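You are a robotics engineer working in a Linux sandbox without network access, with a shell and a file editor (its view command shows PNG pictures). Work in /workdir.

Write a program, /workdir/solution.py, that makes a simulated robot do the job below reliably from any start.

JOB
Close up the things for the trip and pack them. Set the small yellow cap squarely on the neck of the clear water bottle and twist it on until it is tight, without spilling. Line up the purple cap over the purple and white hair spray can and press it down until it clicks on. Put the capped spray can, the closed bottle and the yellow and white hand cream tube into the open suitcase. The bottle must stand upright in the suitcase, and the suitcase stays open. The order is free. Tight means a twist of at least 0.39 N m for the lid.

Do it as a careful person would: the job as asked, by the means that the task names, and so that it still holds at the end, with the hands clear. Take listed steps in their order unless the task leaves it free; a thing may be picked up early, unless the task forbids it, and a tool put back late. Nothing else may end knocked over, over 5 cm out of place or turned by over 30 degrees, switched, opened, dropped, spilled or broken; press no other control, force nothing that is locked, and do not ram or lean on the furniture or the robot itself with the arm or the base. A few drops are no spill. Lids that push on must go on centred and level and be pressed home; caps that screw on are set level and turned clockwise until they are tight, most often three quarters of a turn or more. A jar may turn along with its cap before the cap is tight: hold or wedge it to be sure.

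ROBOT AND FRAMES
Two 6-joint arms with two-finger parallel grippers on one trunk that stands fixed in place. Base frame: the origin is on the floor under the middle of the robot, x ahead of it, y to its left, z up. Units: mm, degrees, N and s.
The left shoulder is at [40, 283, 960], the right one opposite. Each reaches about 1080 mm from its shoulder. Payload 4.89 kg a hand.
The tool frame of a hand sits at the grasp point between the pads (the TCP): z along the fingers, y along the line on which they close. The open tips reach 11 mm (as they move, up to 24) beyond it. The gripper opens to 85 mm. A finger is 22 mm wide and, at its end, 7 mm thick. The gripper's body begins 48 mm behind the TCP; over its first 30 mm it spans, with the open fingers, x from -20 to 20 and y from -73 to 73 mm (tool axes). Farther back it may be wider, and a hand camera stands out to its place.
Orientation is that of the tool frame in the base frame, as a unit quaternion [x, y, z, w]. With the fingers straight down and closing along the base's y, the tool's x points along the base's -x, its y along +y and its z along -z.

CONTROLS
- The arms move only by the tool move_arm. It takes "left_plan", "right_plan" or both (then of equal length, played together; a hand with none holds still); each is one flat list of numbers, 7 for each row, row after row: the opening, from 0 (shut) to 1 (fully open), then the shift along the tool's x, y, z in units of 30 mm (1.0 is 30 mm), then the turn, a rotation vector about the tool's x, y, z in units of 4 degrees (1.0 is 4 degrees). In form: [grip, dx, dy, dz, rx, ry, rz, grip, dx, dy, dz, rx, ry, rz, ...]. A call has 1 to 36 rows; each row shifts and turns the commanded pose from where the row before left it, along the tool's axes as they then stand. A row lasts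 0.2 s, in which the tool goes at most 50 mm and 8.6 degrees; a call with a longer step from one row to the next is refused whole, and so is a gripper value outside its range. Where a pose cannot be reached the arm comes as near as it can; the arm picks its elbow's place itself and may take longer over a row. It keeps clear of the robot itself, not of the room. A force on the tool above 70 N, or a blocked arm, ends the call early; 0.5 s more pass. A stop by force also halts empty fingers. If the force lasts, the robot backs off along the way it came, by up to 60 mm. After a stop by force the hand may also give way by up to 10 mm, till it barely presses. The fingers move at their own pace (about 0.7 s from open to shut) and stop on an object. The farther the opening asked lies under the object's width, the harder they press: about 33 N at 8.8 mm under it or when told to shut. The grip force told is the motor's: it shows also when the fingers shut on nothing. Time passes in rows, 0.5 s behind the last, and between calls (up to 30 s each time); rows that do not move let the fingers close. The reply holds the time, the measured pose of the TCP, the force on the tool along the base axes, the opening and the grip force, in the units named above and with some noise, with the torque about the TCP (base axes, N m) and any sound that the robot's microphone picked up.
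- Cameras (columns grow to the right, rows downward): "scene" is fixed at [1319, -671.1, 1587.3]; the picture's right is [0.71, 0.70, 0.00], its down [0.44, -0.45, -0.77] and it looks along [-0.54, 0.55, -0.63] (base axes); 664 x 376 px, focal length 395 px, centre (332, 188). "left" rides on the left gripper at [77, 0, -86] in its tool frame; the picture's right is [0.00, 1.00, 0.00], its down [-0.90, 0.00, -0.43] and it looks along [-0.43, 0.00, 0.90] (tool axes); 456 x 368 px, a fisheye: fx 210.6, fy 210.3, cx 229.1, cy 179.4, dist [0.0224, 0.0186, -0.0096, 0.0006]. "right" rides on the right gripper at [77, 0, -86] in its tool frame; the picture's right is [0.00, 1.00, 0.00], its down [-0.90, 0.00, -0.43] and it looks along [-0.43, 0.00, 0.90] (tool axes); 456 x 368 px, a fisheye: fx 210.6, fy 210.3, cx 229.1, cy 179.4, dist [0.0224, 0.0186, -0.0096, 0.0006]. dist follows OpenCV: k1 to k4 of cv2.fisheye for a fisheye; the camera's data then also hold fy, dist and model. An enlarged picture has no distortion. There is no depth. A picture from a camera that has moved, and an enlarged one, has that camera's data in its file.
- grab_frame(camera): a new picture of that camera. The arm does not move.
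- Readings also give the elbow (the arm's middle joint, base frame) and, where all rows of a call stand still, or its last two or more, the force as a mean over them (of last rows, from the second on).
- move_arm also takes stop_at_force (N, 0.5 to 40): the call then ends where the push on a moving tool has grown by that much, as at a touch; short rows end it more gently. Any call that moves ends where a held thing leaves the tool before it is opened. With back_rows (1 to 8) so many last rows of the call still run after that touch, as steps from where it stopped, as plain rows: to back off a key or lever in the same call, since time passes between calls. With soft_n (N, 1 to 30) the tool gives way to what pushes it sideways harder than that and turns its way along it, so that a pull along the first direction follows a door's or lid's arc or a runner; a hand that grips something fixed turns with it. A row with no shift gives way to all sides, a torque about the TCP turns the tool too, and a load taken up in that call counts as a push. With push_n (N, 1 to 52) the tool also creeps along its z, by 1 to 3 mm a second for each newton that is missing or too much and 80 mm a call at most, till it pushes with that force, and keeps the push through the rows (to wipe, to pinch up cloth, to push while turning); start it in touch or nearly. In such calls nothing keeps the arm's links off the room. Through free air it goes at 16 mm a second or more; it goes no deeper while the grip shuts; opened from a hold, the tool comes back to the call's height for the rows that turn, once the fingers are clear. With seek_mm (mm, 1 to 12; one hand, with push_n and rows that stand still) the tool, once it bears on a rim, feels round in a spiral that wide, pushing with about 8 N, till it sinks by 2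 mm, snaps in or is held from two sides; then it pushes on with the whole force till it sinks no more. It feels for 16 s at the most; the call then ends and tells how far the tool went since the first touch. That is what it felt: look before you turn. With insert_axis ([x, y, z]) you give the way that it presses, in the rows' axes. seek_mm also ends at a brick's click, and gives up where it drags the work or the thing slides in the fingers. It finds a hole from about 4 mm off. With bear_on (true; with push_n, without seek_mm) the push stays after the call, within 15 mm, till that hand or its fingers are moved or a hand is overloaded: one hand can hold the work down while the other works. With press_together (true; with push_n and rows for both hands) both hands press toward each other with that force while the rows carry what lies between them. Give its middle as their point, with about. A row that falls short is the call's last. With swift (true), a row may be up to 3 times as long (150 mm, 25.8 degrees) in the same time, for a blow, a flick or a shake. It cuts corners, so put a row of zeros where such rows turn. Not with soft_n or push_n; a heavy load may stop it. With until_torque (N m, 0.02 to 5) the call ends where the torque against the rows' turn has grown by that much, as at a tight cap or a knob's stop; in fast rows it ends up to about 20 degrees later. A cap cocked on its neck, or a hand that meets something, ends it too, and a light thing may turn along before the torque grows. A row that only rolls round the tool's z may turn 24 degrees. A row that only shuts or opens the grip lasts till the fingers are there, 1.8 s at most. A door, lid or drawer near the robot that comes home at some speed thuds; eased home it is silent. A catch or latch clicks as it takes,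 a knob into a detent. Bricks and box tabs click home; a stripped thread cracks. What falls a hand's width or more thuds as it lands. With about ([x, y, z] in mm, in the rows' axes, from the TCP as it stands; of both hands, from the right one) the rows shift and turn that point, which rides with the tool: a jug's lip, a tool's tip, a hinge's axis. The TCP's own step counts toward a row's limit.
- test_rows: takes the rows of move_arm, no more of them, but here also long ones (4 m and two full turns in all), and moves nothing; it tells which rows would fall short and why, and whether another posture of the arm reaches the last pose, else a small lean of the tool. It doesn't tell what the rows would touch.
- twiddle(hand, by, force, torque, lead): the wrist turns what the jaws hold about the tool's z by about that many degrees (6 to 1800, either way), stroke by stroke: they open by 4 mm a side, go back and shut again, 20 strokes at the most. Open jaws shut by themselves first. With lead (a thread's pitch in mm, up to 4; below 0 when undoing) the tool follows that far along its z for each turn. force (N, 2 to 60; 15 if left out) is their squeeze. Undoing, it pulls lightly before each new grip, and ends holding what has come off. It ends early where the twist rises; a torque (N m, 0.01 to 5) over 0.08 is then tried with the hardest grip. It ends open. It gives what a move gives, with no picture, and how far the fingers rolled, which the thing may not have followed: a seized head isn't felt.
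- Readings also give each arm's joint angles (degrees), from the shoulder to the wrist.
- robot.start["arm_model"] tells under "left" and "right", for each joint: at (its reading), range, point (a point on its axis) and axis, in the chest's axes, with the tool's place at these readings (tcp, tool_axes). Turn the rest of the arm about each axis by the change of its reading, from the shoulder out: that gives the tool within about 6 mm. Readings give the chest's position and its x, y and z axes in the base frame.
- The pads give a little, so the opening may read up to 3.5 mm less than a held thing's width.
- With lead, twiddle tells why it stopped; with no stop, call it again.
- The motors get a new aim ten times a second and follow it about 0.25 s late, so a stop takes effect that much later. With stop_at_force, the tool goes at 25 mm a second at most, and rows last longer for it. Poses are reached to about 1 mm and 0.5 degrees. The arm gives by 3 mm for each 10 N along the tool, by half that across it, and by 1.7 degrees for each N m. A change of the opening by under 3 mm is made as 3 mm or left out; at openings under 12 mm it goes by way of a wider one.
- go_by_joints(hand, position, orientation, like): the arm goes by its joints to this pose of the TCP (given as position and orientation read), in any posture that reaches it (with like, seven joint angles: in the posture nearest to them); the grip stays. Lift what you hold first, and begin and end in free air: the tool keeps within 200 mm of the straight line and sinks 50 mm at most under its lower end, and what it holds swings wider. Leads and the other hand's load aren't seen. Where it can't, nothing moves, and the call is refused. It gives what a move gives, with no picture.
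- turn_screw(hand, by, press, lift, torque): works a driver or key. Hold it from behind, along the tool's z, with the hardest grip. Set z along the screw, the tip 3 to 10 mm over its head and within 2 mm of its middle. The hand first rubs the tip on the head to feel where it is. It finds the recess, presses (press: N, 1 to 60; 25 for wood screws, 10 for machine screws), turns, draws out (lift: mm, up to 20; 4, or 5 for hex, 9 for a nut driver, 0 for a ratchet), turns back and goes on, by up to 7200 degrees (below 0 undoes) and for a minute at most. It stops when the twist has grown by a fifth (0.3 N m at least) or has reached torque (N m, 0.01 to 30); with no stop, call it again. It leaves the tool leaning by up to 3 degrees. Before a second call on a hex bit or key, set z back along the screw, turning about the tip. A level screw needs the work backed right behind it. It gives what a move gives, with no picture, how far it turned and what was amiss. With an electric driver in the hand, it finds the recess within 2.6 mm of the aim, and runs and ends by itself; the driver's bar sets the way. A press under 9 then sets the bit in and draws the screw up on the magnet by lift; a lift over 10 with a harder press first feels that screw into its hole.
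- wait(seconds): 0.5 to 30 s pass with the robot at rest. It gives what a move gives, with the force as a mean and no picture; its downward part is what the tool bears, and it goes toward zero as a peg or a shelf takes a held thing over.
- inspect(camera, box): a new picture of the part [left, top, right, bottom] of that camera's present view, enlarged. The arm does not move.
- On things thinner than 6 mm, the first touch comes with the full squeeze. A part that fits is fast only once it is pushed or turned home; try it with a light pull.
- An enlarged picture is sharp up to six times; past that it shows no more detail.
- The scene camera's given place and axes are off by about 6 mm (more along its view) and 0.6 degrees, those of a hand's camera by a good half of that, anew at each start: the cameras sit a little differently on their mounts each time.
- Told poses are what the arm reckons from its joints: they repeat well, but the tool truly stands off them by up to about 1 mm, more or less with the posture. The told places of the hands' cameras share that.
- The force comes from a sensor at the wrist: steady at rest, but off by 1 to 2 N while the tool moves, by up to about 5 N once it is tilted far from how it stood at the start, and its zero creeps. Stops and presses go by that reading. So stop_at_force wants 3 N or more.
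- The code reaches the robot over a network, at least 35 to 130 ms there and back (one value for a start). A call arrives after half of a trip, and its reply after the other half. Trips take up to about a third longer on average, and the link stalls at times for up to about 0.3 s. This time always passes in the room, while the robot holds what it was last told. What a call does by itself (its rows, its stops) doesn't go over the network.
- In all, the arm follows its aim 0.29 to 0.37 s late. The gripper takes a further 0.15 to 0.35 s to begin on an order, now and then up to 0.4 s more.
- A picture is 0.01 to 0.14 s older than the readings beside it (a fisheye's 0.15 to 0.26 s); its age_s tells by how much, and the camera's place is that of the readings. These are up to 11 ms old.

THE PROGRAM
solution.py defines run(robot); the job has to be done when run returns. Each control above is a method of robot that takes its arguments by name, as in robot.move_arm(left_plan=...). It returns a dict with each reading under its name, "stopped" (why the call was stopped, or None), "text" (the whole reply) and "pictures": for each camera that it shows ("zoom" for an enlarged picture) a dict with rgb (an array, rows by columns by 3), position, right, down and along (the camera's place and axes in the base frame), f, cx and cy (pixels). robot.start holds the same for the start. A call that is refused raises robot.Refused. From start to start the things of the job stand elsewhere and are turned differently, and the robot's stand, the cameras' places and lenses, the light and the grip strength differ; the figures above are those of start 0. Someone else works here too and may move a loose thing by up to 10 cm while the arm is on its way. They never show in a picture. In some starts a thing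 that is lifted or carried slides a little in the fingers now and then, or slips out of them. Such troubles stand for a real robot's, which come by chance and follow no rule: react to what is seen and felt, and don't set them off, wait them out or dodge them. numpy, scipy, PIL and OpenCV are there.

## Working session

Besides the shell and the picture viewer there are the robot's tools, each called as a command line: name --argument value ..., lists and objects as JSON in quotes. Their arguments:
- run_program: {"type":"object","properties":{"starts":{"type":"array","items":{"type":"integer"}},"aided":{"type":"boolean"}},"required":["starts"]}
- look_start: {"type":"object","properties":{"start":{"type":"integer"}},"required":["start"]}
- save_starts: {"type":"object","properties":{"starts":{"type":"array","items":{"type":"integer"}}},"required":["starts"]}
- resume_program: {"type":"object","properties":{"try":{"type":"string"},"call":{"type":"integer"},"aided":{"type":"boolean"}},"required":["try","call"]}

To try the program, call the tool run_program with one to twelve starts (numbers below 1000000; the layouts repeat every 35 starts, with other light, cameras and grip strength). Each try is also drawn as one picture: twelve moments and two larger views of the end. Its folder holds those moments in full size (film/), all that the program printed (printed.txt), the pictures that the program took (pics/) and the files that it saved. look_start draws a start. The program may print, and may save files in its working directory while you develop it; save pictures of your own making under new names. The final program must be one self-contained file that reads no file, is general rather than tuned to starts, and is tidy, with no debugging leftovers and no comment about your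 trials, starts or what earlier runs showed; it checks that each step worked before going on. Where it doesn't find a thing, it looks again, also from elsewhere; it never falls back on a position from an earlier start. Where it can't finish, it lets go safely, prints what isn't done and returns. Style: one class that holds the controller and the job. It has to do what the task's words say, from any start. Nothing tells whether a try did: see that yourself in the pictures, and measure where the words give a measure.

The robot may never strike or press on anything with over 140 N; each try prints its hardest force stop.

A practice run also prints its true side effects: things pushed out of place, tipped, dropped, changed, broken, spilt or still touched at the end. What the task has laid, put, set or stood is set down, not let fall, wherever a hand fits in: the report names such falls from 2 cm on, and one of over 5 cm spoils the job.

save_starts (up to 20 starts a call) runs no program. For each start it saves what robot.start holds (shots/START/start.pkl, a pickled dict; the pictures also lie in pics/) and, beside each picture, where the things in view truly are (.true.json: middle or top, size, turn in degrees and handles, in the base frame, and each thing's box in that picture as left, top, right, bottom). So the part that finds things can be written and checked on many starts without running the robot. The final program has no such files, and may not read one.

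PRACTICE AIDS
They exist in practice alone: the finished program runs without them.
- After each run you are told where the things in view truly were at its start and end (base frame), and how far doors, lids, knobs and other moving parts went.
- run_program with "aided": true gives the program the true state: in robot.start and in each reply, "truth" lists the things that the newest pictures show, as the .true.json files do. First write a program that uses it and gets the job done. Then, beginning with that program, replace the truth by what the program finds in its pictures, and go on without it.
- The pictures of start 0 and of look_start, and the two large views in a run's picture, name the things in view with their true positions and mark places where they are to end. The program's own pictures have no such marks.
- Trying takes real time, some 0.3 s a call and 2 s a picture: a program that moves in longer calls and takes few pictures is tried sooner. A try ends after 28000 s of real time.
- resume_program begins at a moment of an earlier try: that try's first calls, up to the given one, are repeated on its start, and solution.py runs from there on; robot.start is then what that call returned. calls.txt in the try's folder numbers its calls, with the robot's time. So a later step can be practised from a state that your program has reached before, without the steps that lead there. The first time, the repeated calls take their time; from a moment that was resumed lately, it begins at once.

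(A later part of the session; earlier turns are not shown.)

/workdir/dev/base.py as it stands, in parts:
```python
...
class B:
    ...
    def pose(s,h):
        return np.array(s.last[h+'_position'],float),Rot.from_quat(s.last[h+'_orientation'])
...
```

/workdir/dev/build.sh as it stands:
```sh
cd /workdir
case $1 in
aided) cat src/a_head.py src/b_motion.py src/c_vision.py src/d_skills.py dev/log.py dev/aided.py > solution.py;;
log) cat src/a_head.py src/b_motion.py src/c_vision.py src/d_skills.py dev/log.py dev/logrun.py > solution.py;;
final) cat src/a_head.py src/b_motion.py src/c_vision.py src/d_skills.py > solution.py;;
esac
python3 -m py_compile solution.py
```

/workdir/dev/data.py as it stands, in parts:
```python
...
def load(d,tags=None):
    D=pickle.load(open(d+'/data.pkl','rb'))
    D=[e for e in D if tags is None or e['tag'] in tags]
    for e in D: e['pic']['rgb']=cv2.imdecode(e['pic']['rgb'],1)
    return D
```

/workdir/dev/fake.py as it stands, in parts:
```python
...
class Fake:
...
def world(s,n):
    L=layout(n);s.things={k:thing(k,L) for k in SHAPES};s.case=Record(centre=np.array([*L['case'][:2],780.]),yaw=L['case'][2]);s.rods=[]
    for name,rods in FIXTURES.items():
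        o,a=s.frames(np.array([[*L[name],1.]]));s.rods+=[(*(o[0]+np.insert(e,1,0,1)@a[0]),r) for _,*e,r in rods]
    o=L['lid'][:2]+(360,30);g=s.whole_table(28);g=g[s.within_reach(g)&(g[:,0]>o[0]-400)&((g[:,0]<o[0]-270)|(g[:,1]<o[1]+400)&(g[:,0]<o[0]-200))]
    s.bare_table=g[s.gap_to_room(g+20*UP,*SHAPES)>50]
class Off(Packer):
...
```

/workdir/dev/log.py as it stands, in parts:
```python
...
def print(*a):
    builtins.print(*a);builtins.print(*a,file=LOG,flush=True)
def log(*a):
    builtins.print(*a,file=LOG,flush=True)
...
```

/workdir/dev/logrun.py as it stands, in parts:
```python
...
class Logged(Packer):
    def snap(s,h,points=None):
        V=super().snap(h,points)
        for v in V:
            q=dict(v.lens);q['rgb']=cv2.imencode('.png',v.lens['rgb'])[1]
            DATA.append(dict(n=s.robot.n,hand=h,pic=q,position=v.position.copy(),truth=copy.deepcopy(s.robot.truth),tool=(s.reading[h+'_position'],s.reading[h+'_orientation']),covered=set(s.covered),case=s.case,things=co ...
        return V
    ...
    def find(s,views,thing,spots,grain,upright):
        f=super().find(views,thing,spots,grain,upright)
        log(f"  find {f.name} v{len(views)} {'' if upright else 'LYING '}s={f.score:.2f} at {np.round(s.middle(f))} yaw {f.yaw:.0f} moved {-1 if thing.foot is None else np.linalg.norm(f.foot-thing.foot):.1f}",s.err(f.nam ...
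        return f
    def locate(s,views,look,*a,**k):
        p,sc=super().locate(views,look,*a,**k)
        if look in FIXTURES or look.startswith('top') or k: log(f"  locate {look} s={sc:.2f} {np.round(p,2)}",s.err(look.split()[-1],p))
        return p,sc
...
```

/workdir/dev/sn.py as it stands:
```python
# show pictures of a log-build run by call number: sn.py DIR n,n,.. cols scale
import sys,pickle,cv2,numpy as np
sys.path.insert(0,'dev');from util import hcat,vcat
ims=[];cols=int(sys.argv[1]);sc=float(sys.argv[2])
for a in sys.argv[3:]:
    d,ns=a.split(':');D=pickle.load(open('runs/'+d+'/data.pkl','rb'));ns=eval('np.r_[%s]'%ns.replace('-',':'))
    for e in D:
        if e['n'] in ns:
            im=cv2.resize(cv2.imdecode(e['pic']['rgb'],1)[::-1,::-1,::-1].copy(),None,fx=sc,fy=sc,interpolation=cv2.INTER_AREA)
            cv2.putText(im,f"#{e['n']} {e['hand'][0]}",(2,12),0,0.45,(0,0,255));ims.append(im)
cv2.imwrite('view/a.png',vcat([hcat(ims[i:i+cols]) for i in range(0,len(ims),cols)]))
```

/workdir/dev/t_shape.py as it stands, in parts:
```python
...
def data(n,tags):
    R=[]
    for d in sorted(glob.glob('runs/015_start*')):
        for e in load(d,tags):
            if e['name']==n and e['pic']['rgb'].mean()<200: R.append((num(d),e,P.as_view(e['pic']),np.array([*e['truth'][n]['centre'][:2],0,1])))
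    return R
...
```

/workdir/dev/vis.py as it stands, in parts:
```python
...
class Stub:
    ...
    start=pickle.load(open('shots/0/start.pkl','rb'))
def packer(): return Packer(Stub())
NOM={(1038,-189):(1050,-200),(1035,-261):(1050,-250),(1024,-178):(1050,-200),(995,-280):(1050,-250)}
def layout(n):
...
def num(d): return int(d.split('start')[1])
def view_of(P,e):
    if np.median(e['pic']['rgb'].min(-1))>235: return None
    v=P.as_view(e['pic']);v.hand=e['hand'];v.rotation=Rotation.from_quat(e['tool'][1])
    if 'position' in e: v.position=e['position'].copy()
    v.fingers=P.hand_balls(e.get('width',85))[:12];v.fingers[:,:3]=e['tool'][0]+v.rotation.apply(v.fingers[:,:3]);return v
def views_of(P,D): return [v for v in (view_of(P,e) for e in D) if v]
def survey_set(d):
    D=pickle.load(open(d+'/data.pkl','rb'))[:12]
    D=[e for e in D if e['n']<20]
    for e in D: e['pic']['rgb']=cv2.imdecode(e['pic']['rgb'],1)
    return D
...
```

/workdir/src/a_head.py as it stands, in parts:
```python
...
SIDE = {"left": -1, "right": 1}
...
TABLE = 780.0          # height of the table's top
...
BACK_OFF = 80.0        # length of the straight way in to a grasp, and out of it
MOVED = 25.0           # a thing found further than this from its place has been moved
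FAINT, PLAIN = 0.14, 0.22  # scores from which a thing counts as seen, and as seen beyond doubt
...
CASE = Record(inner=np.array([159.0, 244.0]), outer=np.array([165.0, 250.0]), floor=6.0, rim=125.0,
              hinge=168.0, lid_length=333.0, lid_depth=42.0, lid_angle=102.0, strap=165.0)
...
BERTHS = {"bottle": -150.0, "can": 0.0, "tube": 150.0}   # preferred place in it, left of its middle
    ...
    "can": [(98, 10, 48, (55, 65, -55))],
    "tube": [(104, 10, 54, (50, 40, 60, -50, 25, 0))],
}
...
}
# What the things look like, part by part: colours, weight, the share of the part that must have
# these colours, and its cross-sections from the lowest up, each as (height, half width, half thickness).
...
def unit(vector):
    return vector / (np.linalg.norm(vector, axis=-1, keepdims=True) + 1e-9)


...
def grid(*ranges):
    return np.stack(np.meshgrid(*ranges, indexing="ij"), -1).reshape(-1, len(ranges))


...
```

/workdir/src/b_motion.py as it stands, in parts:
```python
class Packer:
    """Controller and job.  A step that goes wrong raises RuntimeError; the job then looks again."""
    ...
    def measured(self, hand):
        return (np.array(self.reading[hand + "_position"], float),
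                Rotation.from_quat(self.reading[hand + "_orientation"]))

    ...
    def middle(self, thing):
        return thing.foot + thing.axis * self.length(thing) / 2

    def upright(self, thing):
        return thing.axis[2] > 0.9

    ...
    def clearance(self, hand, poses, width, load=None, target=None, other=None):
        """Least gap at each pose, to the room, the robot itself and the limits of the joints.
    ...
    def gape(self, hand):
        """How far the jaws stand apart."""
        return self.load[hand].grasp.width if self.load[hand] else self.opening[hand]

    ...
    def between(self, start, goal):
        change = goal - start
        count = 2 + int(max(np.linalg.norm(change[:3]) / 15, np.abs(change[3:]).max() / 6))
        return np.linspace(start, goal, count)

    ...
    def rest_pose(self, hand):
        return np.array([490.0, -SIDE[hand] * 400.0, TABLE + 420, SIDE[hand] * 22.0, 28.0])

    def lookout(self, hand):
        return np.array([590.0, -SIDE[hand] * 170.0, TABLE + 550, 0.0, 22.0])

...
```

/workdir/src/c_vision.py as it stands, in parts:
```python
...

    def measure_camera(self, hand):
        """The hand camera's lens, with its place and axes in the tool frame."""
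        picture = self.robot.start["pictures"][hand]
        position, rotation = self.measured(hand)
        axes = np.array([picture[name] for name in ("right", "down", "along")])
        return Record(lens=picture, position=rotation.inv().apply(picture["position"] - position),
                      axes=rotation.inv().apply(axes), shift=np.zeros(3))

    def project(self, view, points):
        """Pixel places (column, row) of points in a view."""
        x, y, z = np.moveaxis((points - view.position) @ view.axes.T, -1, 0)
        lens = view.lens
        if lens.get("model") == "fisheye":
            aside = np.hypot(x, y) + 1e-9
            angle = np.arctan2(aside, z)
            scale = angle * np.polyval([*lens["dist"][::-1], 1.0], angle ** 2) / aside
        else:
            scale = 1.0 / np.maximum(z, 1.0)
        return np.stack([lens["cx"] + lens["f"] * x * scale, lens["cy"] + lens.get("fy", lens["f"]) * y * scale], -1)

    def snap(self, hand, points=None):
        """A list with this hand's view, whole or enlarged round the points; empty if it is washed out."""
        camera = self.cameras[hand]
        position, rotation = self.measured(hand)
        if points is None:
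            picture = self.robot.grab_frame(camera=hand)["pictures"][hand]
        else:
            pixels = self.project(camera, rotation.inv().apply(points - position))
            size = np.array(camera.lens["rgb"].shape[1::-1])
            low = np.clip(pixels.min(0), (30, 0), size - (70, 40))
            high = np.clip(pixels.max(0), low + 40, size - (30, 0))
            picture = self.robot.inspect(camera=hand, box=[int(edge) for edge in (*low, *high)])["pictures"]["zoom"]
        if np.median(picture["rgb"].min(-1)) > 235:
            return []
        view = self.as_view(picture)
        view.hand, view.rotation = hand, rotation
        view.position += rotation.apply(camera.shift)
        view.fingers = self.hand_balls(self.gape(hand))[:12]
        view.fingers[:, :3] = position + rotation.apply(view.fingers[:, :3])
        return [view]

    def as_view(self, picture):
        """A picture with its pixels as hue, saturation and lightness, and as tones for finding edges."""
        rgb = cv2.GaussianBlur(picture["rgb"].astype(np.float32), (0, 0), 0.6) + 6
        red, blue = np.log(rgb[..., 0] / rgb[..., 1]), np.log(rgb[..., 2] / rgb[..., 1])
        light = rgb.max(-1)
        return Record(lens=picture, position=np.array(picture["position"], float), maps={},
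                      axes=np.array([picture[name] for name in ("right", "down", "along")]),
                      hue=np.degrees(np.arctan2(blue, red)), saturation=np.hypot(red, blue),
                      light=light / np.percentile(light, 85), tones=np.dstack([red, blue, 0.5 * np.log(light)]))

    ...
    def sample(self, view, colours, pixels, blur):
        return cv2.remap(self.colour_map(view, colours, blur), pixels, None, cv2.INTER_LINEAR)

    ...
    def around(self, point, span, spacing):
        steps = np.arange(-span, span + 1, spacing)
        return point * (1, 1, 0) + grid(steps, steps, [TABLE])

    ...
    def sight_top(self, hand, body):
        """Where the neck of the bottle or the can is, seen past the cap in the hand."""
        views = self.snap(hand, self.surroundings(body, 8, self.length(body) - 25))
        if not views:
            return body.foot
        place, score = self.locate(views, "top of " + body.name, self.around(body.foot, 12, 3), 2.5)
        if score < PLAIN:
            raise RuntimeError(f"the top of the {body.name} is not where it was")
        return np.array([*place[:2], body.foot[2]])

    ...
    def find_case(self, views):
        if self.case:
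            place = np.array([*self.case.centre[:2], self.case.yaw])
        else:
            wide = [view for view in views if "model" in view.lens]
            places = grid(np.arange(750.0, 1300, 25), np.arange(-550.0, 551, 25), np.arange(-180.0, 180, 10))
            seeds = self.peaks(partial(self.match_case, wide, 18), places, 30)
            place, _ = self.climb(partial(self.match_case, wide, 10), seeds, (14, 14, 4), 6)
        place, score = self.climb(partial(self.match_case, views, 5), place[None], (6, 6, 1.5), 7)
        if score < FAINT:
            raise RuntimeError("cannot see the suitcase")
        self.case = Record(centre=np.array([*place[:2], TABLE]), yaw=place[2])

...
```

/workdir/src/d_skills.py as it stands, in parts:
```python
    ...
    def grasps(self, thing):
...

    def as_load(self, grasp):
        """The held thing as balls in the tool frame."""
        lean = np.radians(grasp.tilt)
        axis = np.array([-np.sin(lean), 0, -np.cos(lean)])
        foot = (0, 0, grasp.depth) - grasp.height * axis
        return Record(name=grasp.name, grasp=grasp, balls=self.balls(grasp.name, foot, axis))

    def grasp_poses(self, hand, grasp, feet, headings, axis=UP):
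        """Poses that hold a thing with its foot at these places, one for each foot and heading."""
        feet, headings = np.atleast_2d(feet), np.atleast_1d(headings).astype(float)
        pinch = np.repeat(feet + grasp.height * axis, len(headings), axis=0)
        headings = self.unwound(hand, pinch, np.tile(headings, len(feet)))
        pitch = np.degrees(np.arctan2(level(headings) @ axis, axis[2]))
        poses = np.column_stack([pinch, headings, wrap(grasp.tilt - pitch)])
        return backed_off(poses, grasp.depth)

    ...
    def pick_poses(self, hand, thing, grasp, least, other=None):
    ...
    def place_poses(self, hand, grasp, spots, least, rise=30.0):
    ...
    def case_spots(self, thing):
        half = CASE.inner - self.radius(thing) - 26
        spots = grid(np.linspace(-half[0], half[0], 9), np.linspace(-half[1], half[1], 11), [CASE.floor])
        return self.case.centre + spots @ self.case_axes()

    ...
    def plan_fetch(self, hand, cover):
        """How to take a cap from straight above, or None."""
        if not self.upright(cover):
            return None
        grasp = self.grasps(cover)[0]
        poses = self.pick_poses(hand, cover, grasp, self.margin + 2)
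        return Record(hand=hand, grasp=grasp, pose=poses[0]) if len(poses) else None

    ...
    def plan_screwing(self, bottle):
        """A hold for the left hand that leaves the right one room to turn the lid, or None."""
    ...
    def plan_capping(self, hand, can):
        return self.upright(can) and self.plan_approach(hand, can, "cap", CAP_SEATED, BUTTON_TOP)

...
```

```bash
cd /workdir; cat > dev/t_cast2.py <<'E'
from vis import *
P=packer();R={}
for d in sorted(glob.glob('shots/*'),key=lambda d:int(d[6:])):
    S=pickle.load(open(d+'/start.pkl','rb'));row=[]
    for h in SIDE:
        v=P.as_view(S['pictures'][h])
        pts=grid(np.arange(670.,800,8),np.arange(-400.,300,8),[780.])
        t=cv2.remap(v.tones,np.float32(P.project(v,pts[None])),None,1)[0];t=t[t[:,2]!=0]
        w=t[(np.hypot(t[:,0]-.11,t[:,1]+.2)<.2)&(t[:,2]<0.5*np.log(1.5))]
        row+=[*np.median(t[:,:2],0),*(np.median(w[:,:2],0) if len(w) else (0,0)),len(w)/len(t)]
    R[int(d[6:])]=row
    if int(d[6:]) in (0,1,2,3,5,6,7,8,9,10,11,12,13,17,47,48):print(d[6:],np.round(row,2))
A=np.array(list(R.values()));print(np.round(np.percentile(A,[0,5,50,95,100],axis=0),2))
E
python3 dev/t_cast2.py
```

```text
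0 [ 0.1  -0.15  0.    0.    0.    0.1  -0.15  0.    0.    0.  ]
1 [ 0.08 -0.16  0.    0.    0.    0.07 -0.08  0.    0.    0.  ]
2 [ 0.13 -0.18  0.    0.    0.    0.12 -0.22  0.    0.    0.  ]
3 [ 0.06 -0.14  0.    0.    0.    0.04 -0.14  0.    0.    0.  ]
5 [ 0.13 -0.19  0.    0.    0.    0.16 -0.17  0.    0.    0.  ]
6 [ 0.11 -0.18  0.    0.    0.    0.08 -0.15  0.    0.    0.  ]
7 [ 0.15 -0.2   0.    0.    0.    0.13 -0.17  0.    0.    0.  ]
8 [ 0.15 -0.2   0.    0.    0.    0.11 -0.19  0.    0.    0.  ]
9 [ 0.08 -0.18  0.    0.    0.    0.05 -0.15  0.    0.    0.  ]
10 [ 0.06 -0.18  0.    0.    0.    0.1  -0.2   0.    0.    0.  ]
11 [ 0.13 -0.22  0.    0.    0.    0.15 -0.21  0.    0.    0.  ]
12 [ 0.14 -0.19  0.    0.    0.    0.13 -0.18  0.    0.    0.  ]
13 [ 0.13 -0.12  0.    0.    0.    0.05 -0.16  0.    0.    0.  ]
17 [ 0.11 -0.12  0.    0.    0.    0.    0.    0.    0.    0.  ]
47 [ 0.02 -0.15  0.    0.    0.    0.13 -0.19  0.    0.    0.  ]
48 [ 0.13 -0.18  0.    0.    0.    0.13 -0.2   0.    0.    0.  ]
[[ 0.02 -0.26  0.    0.    0.    0.   -0.24  0.    0.    0.  ]
 [ 0.05 -0.23  0.    0.    0.    0.05 -0.22  0.    0.    0.  ]
 [ 0.11 -0.18  0.    0.    0.    0.11 -0.18  0.    0.    0.  ]
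 [ 0.16 -0.14  0.    0.    0.    0.15 -0.13  0.    0.    0.  ]
 [ 0.19 -0.12  0.    0.    0.    0.23  0.    0.    0.    0.  ]]
```

```bash
cd /workdir; cat > /tmp/e.py <<'E'
import sys;sys.path.insert(0,'dev');from sub import *
between(C,'    def measure_camera','    def project','''    def measure_camera(self, hand):
        """The hand camera's lens, its place and axes in the tool frame, and the colour cast it gives the table."""
        picture = self.robot.start["pictures"][hand]
        position, rotation = self.measured(hand)
        view = self.as_view(picture, (0, 0))
        table = self.project(view, grid(np.arange(670.0, 800, 8), np.arange(-400.0, 300, 8), [TABLE]))
        tones = self.sample(view, "", np.float32(table[None]), 1.0)[0]
        cast = np.median(tones[tones[:, 2] > 0, :2], 0) - WOOD
        return Record(lens=picture, position=rotation.inv().apply(view.position - position),
                      axes=rotation.inv().apply(view.axes), shift=np.zeros(3), cast=np.clip(cast, -0.1, 0.1))

''')
sub(C,'view = self.as_view(picture)\n','view = self.as_view(picture, camera.cast)\n')
sub(C,'def as_view(self, picture):','def as_view(self, picture, cast):')
sub(C,'red, blue = np.log(rgb[..., 0] / rgb[..., 1]), np.log(rgb[..., 2] / rgb[..., 1])','red, blue = (np.log(rgb[..., channel] / rgb[..., 1]) - float(off) for channel, off in zip((0, 2), cast))')
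sub(A,'''# What the things look like''','''WOOD = (0.11, -0.18)   # the table's place in that plane; the cameras' colours are balanced by it
# What the things look like''')
sub(A,'"tube": [(104, 10, 54,','"tube": [(104, 10, 57,')
sub('dev/vis.py','''def packer(): return Packer(Stub())''','''def packer(n=None):
    s=Stub()
    if n is not None: s.start=pickle.load(open(f'shots/{n}/start.pkl','rb'))
    P=Packer(s)
    if n is None:
        for c in P.cameras.values():c.cast=(0,0)
    return P''')
sub('dev/vis.py',"P.as_view(e['pic'])","P.as_view(e['pic'],e.get('cast',P.cameras[e['hand']].cast))")
sub('dev/logrun.py',"dict(n=s.robot.n,","dict(n=s.robot.n,cast=s.cameras[h].cast,width=s.gape(h),")
E
python3 /tmp/e.py; cat > dev/t_replay.py <<'E'
# rescore close views of log-build runs: t_replay.py DIR..  (known place = truth)
from vis import *
for d in sys.argv[1:]:
    D=pickle.load(open(d+'/data.pkl','rb'));out=[]
    for i,e in enumerate(D):
        if i<12 or 'model' in e['pic'] or i+1<len(D) and D[i+1]['n']==e['n']+1 or D[i-1]['n']==e['n']-1:continue
        e['pic']['rgb']=cv2.imdecode(e['pic']['rgb'],1);res=[]
        for n0 in(None,num(d)):
            P=packer(n0);P.case=e['case'];P.things=e['things'];P.covered=e['covered'];e.pop('cast',0);V=views_of(P,[e])
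            if not V:break
            v=V[0];n=max(P.things,key=lambda n:unit(P.middle(P.things[n])-v.position)@v.axes[2]);t=P.things[n]
            if n in('cap','lid') and e['tool'][0][2]>980 or n in('can','bottle') and abs(v.rotation.as_matrix()[2,2])>.995:
                n=min(('can','bottle'),key=lambda n:np.linalg.norm(P.things[n].foot[:2]-e['tool'][0][:2]));t=P.things[n]
                if np.linalg.norm(t.foot[:2]-e['tool'][0][:2])>40:break
                P.things={n:t};pl,s=P.locate(V,'top of '+n,P.around(t.foot,12,3),2.5);tag='top-'+n
            else:
                f=P.find(V,t,P.around(P.middle(t),108,12),8,P.upright(t));s=f.score;pl=P.middle(f);tag=n
            tr=e['truth'].get(n);res.append(f"{s:.2f}/{np.linalg.norm(pl[:2]-tr['centre'][:2]) if tr else -1:.0f}")
        else:
            if n not in('cap','lid'):out.append(f"{tag}{e['hand'][0]} "+'>'.join(res))
    print(d[5:],*out,sep=' | ',flush=True)
E
python3 dev/t_replay.py runs/023_start47 runs/023_start13 & python3 dev/t_replay.py runs/021_start1 runs/022_start9; wait
```

```text
021_start1 | canl 0.12/2>0.12/3 | canl 0.12/27>0.11/27 | top-canl 0.49/1>0.50/1 | top-canl 0.00/20>0.00/12 | canr 0.48/1>0.36/1 | canr 0.51/3>0.50/3 | bottlel 0.33/5>0.33/5 | top-bottler 0.50/2>0.52/2 | bottlel 0.50/3>0.52/3 | bottlel 0.25/3>0.26/4 | bottlel 0.50/2>0.52/2 | bottlel 0.25/4>0.27/4
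023_start47 | canr 0.32/2>0.33/2 | tuber 0.62/2>0.62/2 | top-canl 0.21/1>0.35/1 | top-canl 0.19/2>0.34/1 | top-canl 0.21/1>0.35/1 | top-canl 0.19/1>0.35/1 | top-canl 0.22/2>0.35/1 | top-canl 0.06/16>0.01/16 | canr 0.55/2>0.56/2 | canr 0.58/1>0.58/1 | bottlel 0.33/6>0.47/1 | bottlel 0.19/7>0.37/4 | bottlel 0.33/2>0.47/2 | bottlel 0.19/7>0.37/4 | bottlel 0.33/3>0.48/5 | bottlel 0.19/6>0.36/6 | top-bottler 0.54/1>0.54/1 | canr 0.04/23>0.04/23 | canr 0.04/8>0.04/8
022_start9 | tuber 0.43/1>0.35/0 | tuber 0.45/2>0.35/2 | canl 0.34/2>0.31/2 | canl 0.39/2>0.38/2 | top-canl 0.47/1>0.49/1 | top-canl 0.00/19>0.00/11 | canr 0.42/2>0.38/2 | bottlel 0.36/5>0.37/5 | top-bottler 0.52/0>0.52/0 | canr 0.01/5>0.03/4 | canr 0.35/2>0.36/3
023_start13 | canr 0.00/127>0.00/122 | tuber 0.64/2>0.62/2 | top-canl 0.37/1>0.43/1 | top-canl 0.00/20>0.00/12 | canr 0.43/3>0.41/3 | canr 0.53/5>0.54/6 | bottlel 0.33/4>0.32/4 | top-bottler 0.53/2>0.54/2 | tuber 0.00/144>0.00/144 | tuber 0.10/4>0.10/12
```

```bash
cd /workdir; cat > /tmp/e.py <<'E'
import sys;sys.path.insert(0,'dev');from sub import *
sub(C,'''        if score < PLAIN:
            raise RuntimeError(f"the top of''','''        if score < FAINT:
            raise RuntimeError(f"the top of''')
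between(D,'    def as_load','    def grasp_poses','''    def as_load(self, grasp):
        """The held thing as balls in the tool frame, with room for a tall one to slide down in the jaws."""
        lean = np.radians(grasp.tilt)
        axis = np.array([-np.sin(lean), 0, -np.cos(lean)])
        balls = self.balls(grasp.name, (0, 0, grasp.depth) - grasp.height * axis, axis)
        if grasp.name in BERTHS:
            balls = np.r_[balls, balls[:1] - (*(SAG * axis), 0)]
        return Record(name=grasp.name, grasp=grasp, balls=balls)

''')
sub(A,'''MOVED = 25.0''','''SAG = 20.0             # room kept under a carried thing
MOVED = 25.0''')
E
python3 /tmp/e.py
(python3 dev/fake.py $(seq 0 2 34 | grep -v '^4$') > /tmp/f0.txt &  python3 dev/fake.py $(seq 1 2 33) > /tmp/f1.txt; wait); cat /tmp/f0.txt /tmp/f1.txt | sort -n | cut -c1-260
```

```text
0 cpu9 sim198 CAPl | can:r143/50 h24>0@1011,-250 | SCREW320 | bottle:r208/50 h12>-0@1043,-399 | tube:l104/50 h-7>36@726,411 | tube:r104/50 h44>24@1014,-100
1 cpu5 sim223 CAPl | can:r108/55 h36>72@993,-258 | tube:l104/50 h-50>-0@752,332 | tube:r104/50 h8>36@1044,-102 | lid:r12/25 h72>60@672,-290 | SCREW320 | bottle:r208/50 h12>-0@1043,-399
2 cpu4 sim201 tube:r104/50 h21>60@1020,-207 | CAPl | can:r143/50 h24>12@961,-279 | lid:l12/25 h-12>-36@670,-224 | SCREW320 | bottle:r208/50 h0>0@1043,-349
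3 cpu18 sim221 SCREW320 | bottle:r208/50 h12>-0@1043,-399 | tube:l104/50 h-75>36@726,411 | tube:r104/50 h44>24@1014,-100 | can:l98/55 h-12>-12@836,110 | CAPl | can:r143/50 h24>-0@1011,-250
5 cpu6 sim203 tube:r104/40 h106>12@1014,-87 | bottle:l92/62 h-24>-36@700,-141 | CAPl | can:r143/50 h36>12@1011,-202 | SCREW320 | bottle:r208/50 h12>0@1043,-349
6 cpu5 sim200 tube:r104/40 h92>60@994,-179 | CAPl | can:r143/50 h36>-0@961,-289 | bottle:l92/62 h-36>-36@756,-197 | SCREW320 | bottle:r208/50 h12>-0@1043,-399
7 cpu3 sim180 tube:r104/40 h97>36@1035,-231 | CAPl | can:r143/50 h24>12@949,-196 | SCREW320 | bottle:r208/50 h12>0@1016,-339
8 cpu15 sim240 CAPl | can:r143/50 h12>24@1011,-292 | tube:l104/-50 h164>60@736,423 | tube:r104/-50 h-120>-144@1067,-369 | lid:l12/25 h-24>-36@698,-280 | SCREW320 | bottle:r208/50 h0>12@1018,-177
9 cpu4 sim217 tube:r104/50 h111>-0@1013,-326 | can:l98/55 h-12>-12@836,138 | CAPl | can:r143/40 h24>36@1013,-215 | lid:r12/25 h60>24@725,-315 | SCREW320 | bottle:r208/50 h12>-0@1068,-399
10 cpu5 sim184 CAPl | can:r108/55 h24>72@993,-258 | tube:r104/40 h-11>36@1045,-368 | SCREW320 | bottle:r208/50 h12>12@968,-140
11 cpu4 sim181 tube:r104/25 h81>12@916,-98 | CAPl | can:r108/55 h24>72@970,-258 | SCREW320 | bottle:r208/50 h-12>-0@1044,-399
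12 cpu4 sim202 tube:r104/50 h86>72@971,-131 | CAPl | can:r108/55 h36>84@945,-208 | lid:l12/25 h-36>-36@614,-224 | SCREW320 | bottle:r208/50 h-0>0@1044,-349
13 cpu4 sim200 tube:r104/25 h97>12@966,-174 | CAPl | can:r108/55 h24>72@993,-258 | lid:r12/25 h84>72@702,-291 | SCREW320 | bottle:r208/50 h12>-0@1043,-399
14 cpu4 sim198 tube:l104/40 h53>-24@965,-45 | CAPl | can:r108/55 h12>72@993,-208 | bottle:l92/62 h-24>-24@756,-142 | SCREW320 | bottle:r208/50 h12>0@1043,-349
15 cpu4 sim176 tube:l104/40 h-46>-24@915,-95 | CAPl | can:r108/55 h0>60@996,-257 | SCREW320 | bottle:r208/50 h12>0@1044,-399
16 cpu3 sim178 tube:r104/40 h68>60@970,-103 | CAPl | can:r108/55 h36>60@996,-257 | SCREW320 | bottle:r208/50 h12>0@1044,-399
17 cpu5 sim205 tube:r104/25 h63>12@960,-142 | cap:l30/30 h-144>-120@735,-27 | CAPl | can:r108/55 h36>60@1004,-266 | SCREW320 | bottle:r208/50 h24>-0@1043,-411
18 cpu5 sim179 tube:l104/50 h-53>-24@932,-25 | CAPl | can:r108/55 h36>60@1020,-185 | SCREW320 | bottle:r208/50 h0>-0@997,-328
19 cpu3 sim200 tube:r104/50 h2>60@1020,-192 | SCREW320 | bottle:r208/50 h-0>-12@968,-447 | can:l98/55 h-12>-12@836,82 | CAPl | can:r143/50 h24>0@961,-300
20 cpu7 sim212 CAPl | can:r108/55 h24>72@970,-308 | tube:l104/-50 h137>-192@913,-146 | bottle:l92/62 h-36>-48@701,-393 | SCREW320 | bottle:r208/50 h-12>-12@918,-447
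21 cpu5 sim201 tube:l104/40 h-20>-24@915,-95 | CAPl | can:r108/55 h36>60@996,-257 | lid:r12/25 h72>24@641,-315 | SCREW320 | bottle:r208/50 h12>-0@1044,-399
22 cpu3 sim179 tube:r104/25 h125>12@916,-98 | CAPl | can:r108/55 h-12>60@996,-257 | SCREW320 | bottle:r208/50 h12>-0@1044,-399
23 cpu3 sim176 tube:l104/40 h-116>-0@914,-85 | CAPl | can:r108/55 h24>60@996,-207 | SCREW320 | bottle:r208/50 h12>0@1044,-349
24 cpu4 sim199 tube:r104/50 h60>48@1045,-217 | SCREW320 | bottle:r208/50 h12>-0@1043,-399 | can:l98/55 h-12>-12@836,82 | CAPl | can:r143/50 h24>-0@961,-250
25 cpu6 sim221 CAPl | can:r143/50 h36>24@1011,-242 | tube:l104/50 h-58>-0@864,192 | tube:r104/40 h8>-12@1014,-351 | lid:l12/25 h-24>-36@698,-224 | SCREW320 | bottle:r208/50 h-0>12@1018,-127
26 cpu3 sim182 tube:r104/50 h28>60@1020,-257 | CAPl | can:r143/50 h24>36@1044,-371 | SCREW320 | bottle:r208/50 h-12>-0@967,-324
27 cpu5 sim201 CAPl | can:r143/50 h36>12@1011,-329 | tube:r104/25 h60>0@990,-212 | lid:l12/25 h-24>-36@698,-280 | SCREW320 | bottle:r208/50 h-0>0@1068,-399
28 cpu3 sim180 tube:r104/50 h129>48@1045,-217 | SCREW320 | bottle:r208/50 h12>-0@1043,-399 | CAPl | can:r143/50 h36>-0@961,-250
29 cpu4 sim196 tube:r104/40 h-33>48@1019,-217 | CAPl | can:r143/50 h24>0@961,-289 | bottle:l92/62 h-36>-36@756,-197 | SCREW320 | bottle:r208/50 h12>0@1043,-399
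30 cpu4 sim204 tube:r104/50 h87>60@1020,-207 | CAPl | can:r143/50 h24>12@961,-279 | lid:l12/25 h-0>-24@669,-225 | SCREW320 | bottle:r208/50 h-0>0@1043,-349
31 cpu4 sim217 can:l98/55 h-12>-0@836,108 | CAPl | can:r108/55 h-12>72@993,-208 | tube:r104/40 h18>-24@965,-121 | lid:r12/25 h72>72@702,-235 | SCREW320 | bottle:r208/50 h12>-0@1043,-349
32 cpu4 sim194 tube:r104/50 h-3>60@970,-54 | CAPl | can:r108/55 h12>60@996,-207 | bottle:l92/62 h-12>-24@700,-58 | SCREW320 | bottle:r208/50 h24>-0@1044,-349
33 cpu5 sim220 tube:r104/40 h63>12@964,-137 | cap:l30/30 h24>12@699,-33 | CAPl | can:r108/55 h24>72@993,-258 | bottle:l92/62 h0>-24@756,-58 | SCREW320 | bottle:r208/50 h12>0@1043,-399
34 cpu6 sim241 tube:l104/50 h-66>-0@780,304 | tube:r104/50 h8>-0@1013,-124 | can:l98/55 h-12>-12@864,166 | CAPl | can:r143/50 h24>-0@1011,-239 | bottle:l92/62 h0>-24@784,-30 | SCREW320 | bottle:r208/50 h24>0@1043,-349
```

View /workdir/shots/4/pics/000_scene.png

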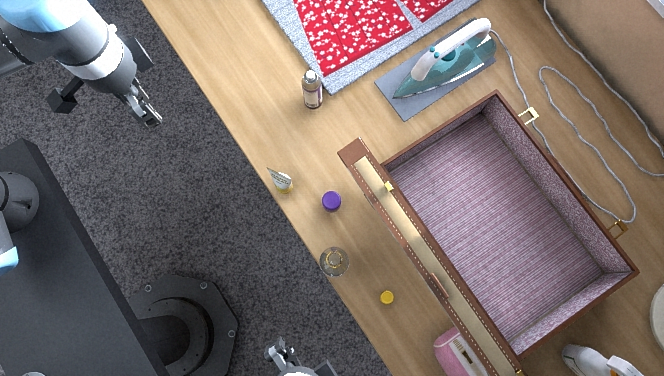

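```bash
cd /workdir; cat > dev/t_l4.py <<'E'
from fake import *
p=Off(Fake(4));world(p,4)
print({k:np.round(v,0) for k,v in layout(4).items()});print(len(p.bare_table),p.bare_table.min(0),p.bare_table.max(0))
for h in SIDE:p.pose[h]=p.rest_pose(h);print(h,p.clearance(h,p.pose[h],85),p.clearance(h,p.lookout(h),85))
p.covered={'bottle','can'}
for n in('bottle','can','tube'):
    t=p.things[n]
    for g in p.grasps(t):
        for h in SIDE:
            r=[len(p.place_poses(h,g,p.case_spots(t),l,CASE.rim+30)) for l in(16,10,4)]
            q=p.place_poses(h,g,p.case_spots(t),4,CASE.rim+30)
            print(n,g.height,g.tilt,h,'place',r,'pick',len(p.pick_poses(h,t,g,10)),np.round(q[0]) if len(q) else '')
p.covered=set()
for h in SIDE:
    print(h,'fetch',[bool(p.plan_fetch(h,p.things[c])) for c in('lid','cap')],'capping',bool(p.plan_capping(h,p.things['can'])))
    for n in('lid','cap','bottle','can'):print('  ',n,[(g.tilt,len(p.pick_poses(h,p.things[n],g,10))) for g in p.grasps(p.things[n])])
print('screw',p.plan_screwing(p.things['bottle']))
E
python3 dev/t_l4.py
```

```text
{'case': array([ 995., -280.,  179.]), 'lid': array([ 690., -280.,    0.]), 'cap': array([710., -20.,   0.]), 'iron': array([1130.,  115.,    0.]), 'wash bag': array([ 750., -530.,   90.]), 'mister': array([ 970., -650.,  100.]), 'bottle': array([ 631., -147.,  178.]), 'can': array([ 822.,  227., -165.]), 'tube': array([638.,  80., -62.])}
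153 [ 676. -396.  780.] [844. 556. 780.]
left [28.25221532] [101.41472851]
right [28.3004773] [101.39829462]
bottle 208 50 left place [0, 1, 3] pick 12 [ 919.  -87. 1000.  -60.   50.]
bottle 208 50 right place [0, 3, 5] pick 15 [ 914. -471. 1000.   72.   50.]
bottle 208 40 left place [0, 0, 0] pick 11 
bottle 208 40 right place [0, 0, 0] pick 17 
bottle 208 60 left place [0, 2, 6] pick 10 [944. -86. 998. -60.  60.]
bottle 208 60 right place [3, 10, 12] pick 11 [ 937. -472.  998.   60.   60.]
bottle 208 -50 left place [0, 1, 3] pick 10 [ 919.  -87. 1000.  120.  -50.]
bottle 208 -50 right place [0, 3, 5] pick 14 [ 914. -471. 1000. -108.  -50.]
bottle 208 25 left place [0, 0, 0] pick 13 
bottle 208 25 right place [0, 0, 0] pick 17 
bottle 208 0 left place [0, 0, 0] pick 23 
bottle 208 0 right place [0, 0, 0] pick 23 
can 108 55 left place [0, 0, 0] pick 12 
can 108 55 right place [0, 1, 2] pick 0 [ 910. -442.  900.   84.   55.]
can 108 62 left place [0, 0, 2] pick 12 [ 915. -115.  899.  -84.   62.]
can 108 62 right place [0, 0, 2] pick 0 [ 910. -443.  899.   84.   62.]
can 143 50 left place [0, 2, 4] pick 14 [940. -78. 935. -60.  50.]
can 143 50 right place [1, 1, 6] pick 5 [ 933. -480.  935.   60.   50.]
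can 143 40 left place [0, 0, 0] pick 15 
can 143 40 right place [0, 0, 2] pick 2 [ 935. -479.  937.   72.   40.]
can 143 60 left place [1, 4, 6] pick 12 [941. -77. 934. -72.  60.]
can 143 60 right place [0, 2, 5] pick 1 [ 959. -480.  934.   48.   60.]
can 143 -50 left place [0, 2, 4] pick 12 [940. -78. 935. 120. -50.]
can 143 -50 right place [1, 1, 6] pick 3 [ 933. -480.  935. -120.  -50.]
can 143 25 left place [0, 0, 0] pick 19 
can 143 25 right place [0, 0, 0] pick 0 
can 143 0 left place [0, 0, 0] pick 28 
can 143 0 right place [0, 0, 0] pick 0 
tube 104 50 left place [0, 0, 0] pick 5 
tube 104 50 right place [0, 0, 1] pick 3 [ 912. -439.  896.   84.   50.]
tube 104 40 left place [0, 0, 0] pick 6 
tube 104 40 right place [0, 0, 3] pick 3 [ 912. -476.  898.   84.   40.]
tube 104 60 left place [0, 0, 0] pick 1 
tube 104 60 right place [0, 0, 2] pick 3 [ 937. -440.  895.   72.   60.]
tube 104 -50 left place [0, 0, 0] pick 6 
tube 104 -50 right place [0, 0, 1] pick 0 [ 912. -439.  896.  -96.  -50.]
tube 104 25 left place [0, 0, 0] pick 6 
tube 104 25 right place [0, 0, 0] pick 3 
tube 104 0 left place [0, 0, 0] pick 6 
tube 104 0 right place [0, 0, 0] pick 4 
left fetch [False, False] capping True
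   lid [(0, 0), (25, 0), (-25, 0)]
   cap [(0, 0), (30, 1), (-30, 1), (45, 1)]
   bottle [(62, 7), (72, 4), (55, 9)]
   can [(55, 12), (65, 11), (-55, 11)]
right fetch [False, False] capping False
   lid [(0, 0), (25, 11), (-25, 10)]
   cap [(0, 0), (30, 1), (-30, 0), (45, 0)]
   bottle [(62, 11), (72, 7), (55, 11)]
   can [(55, 0), (65, 0), (-55, 0)]
screw None
```

```bash
cd /workdir; bash dev/build.sh log
```

```text
(no output)
```

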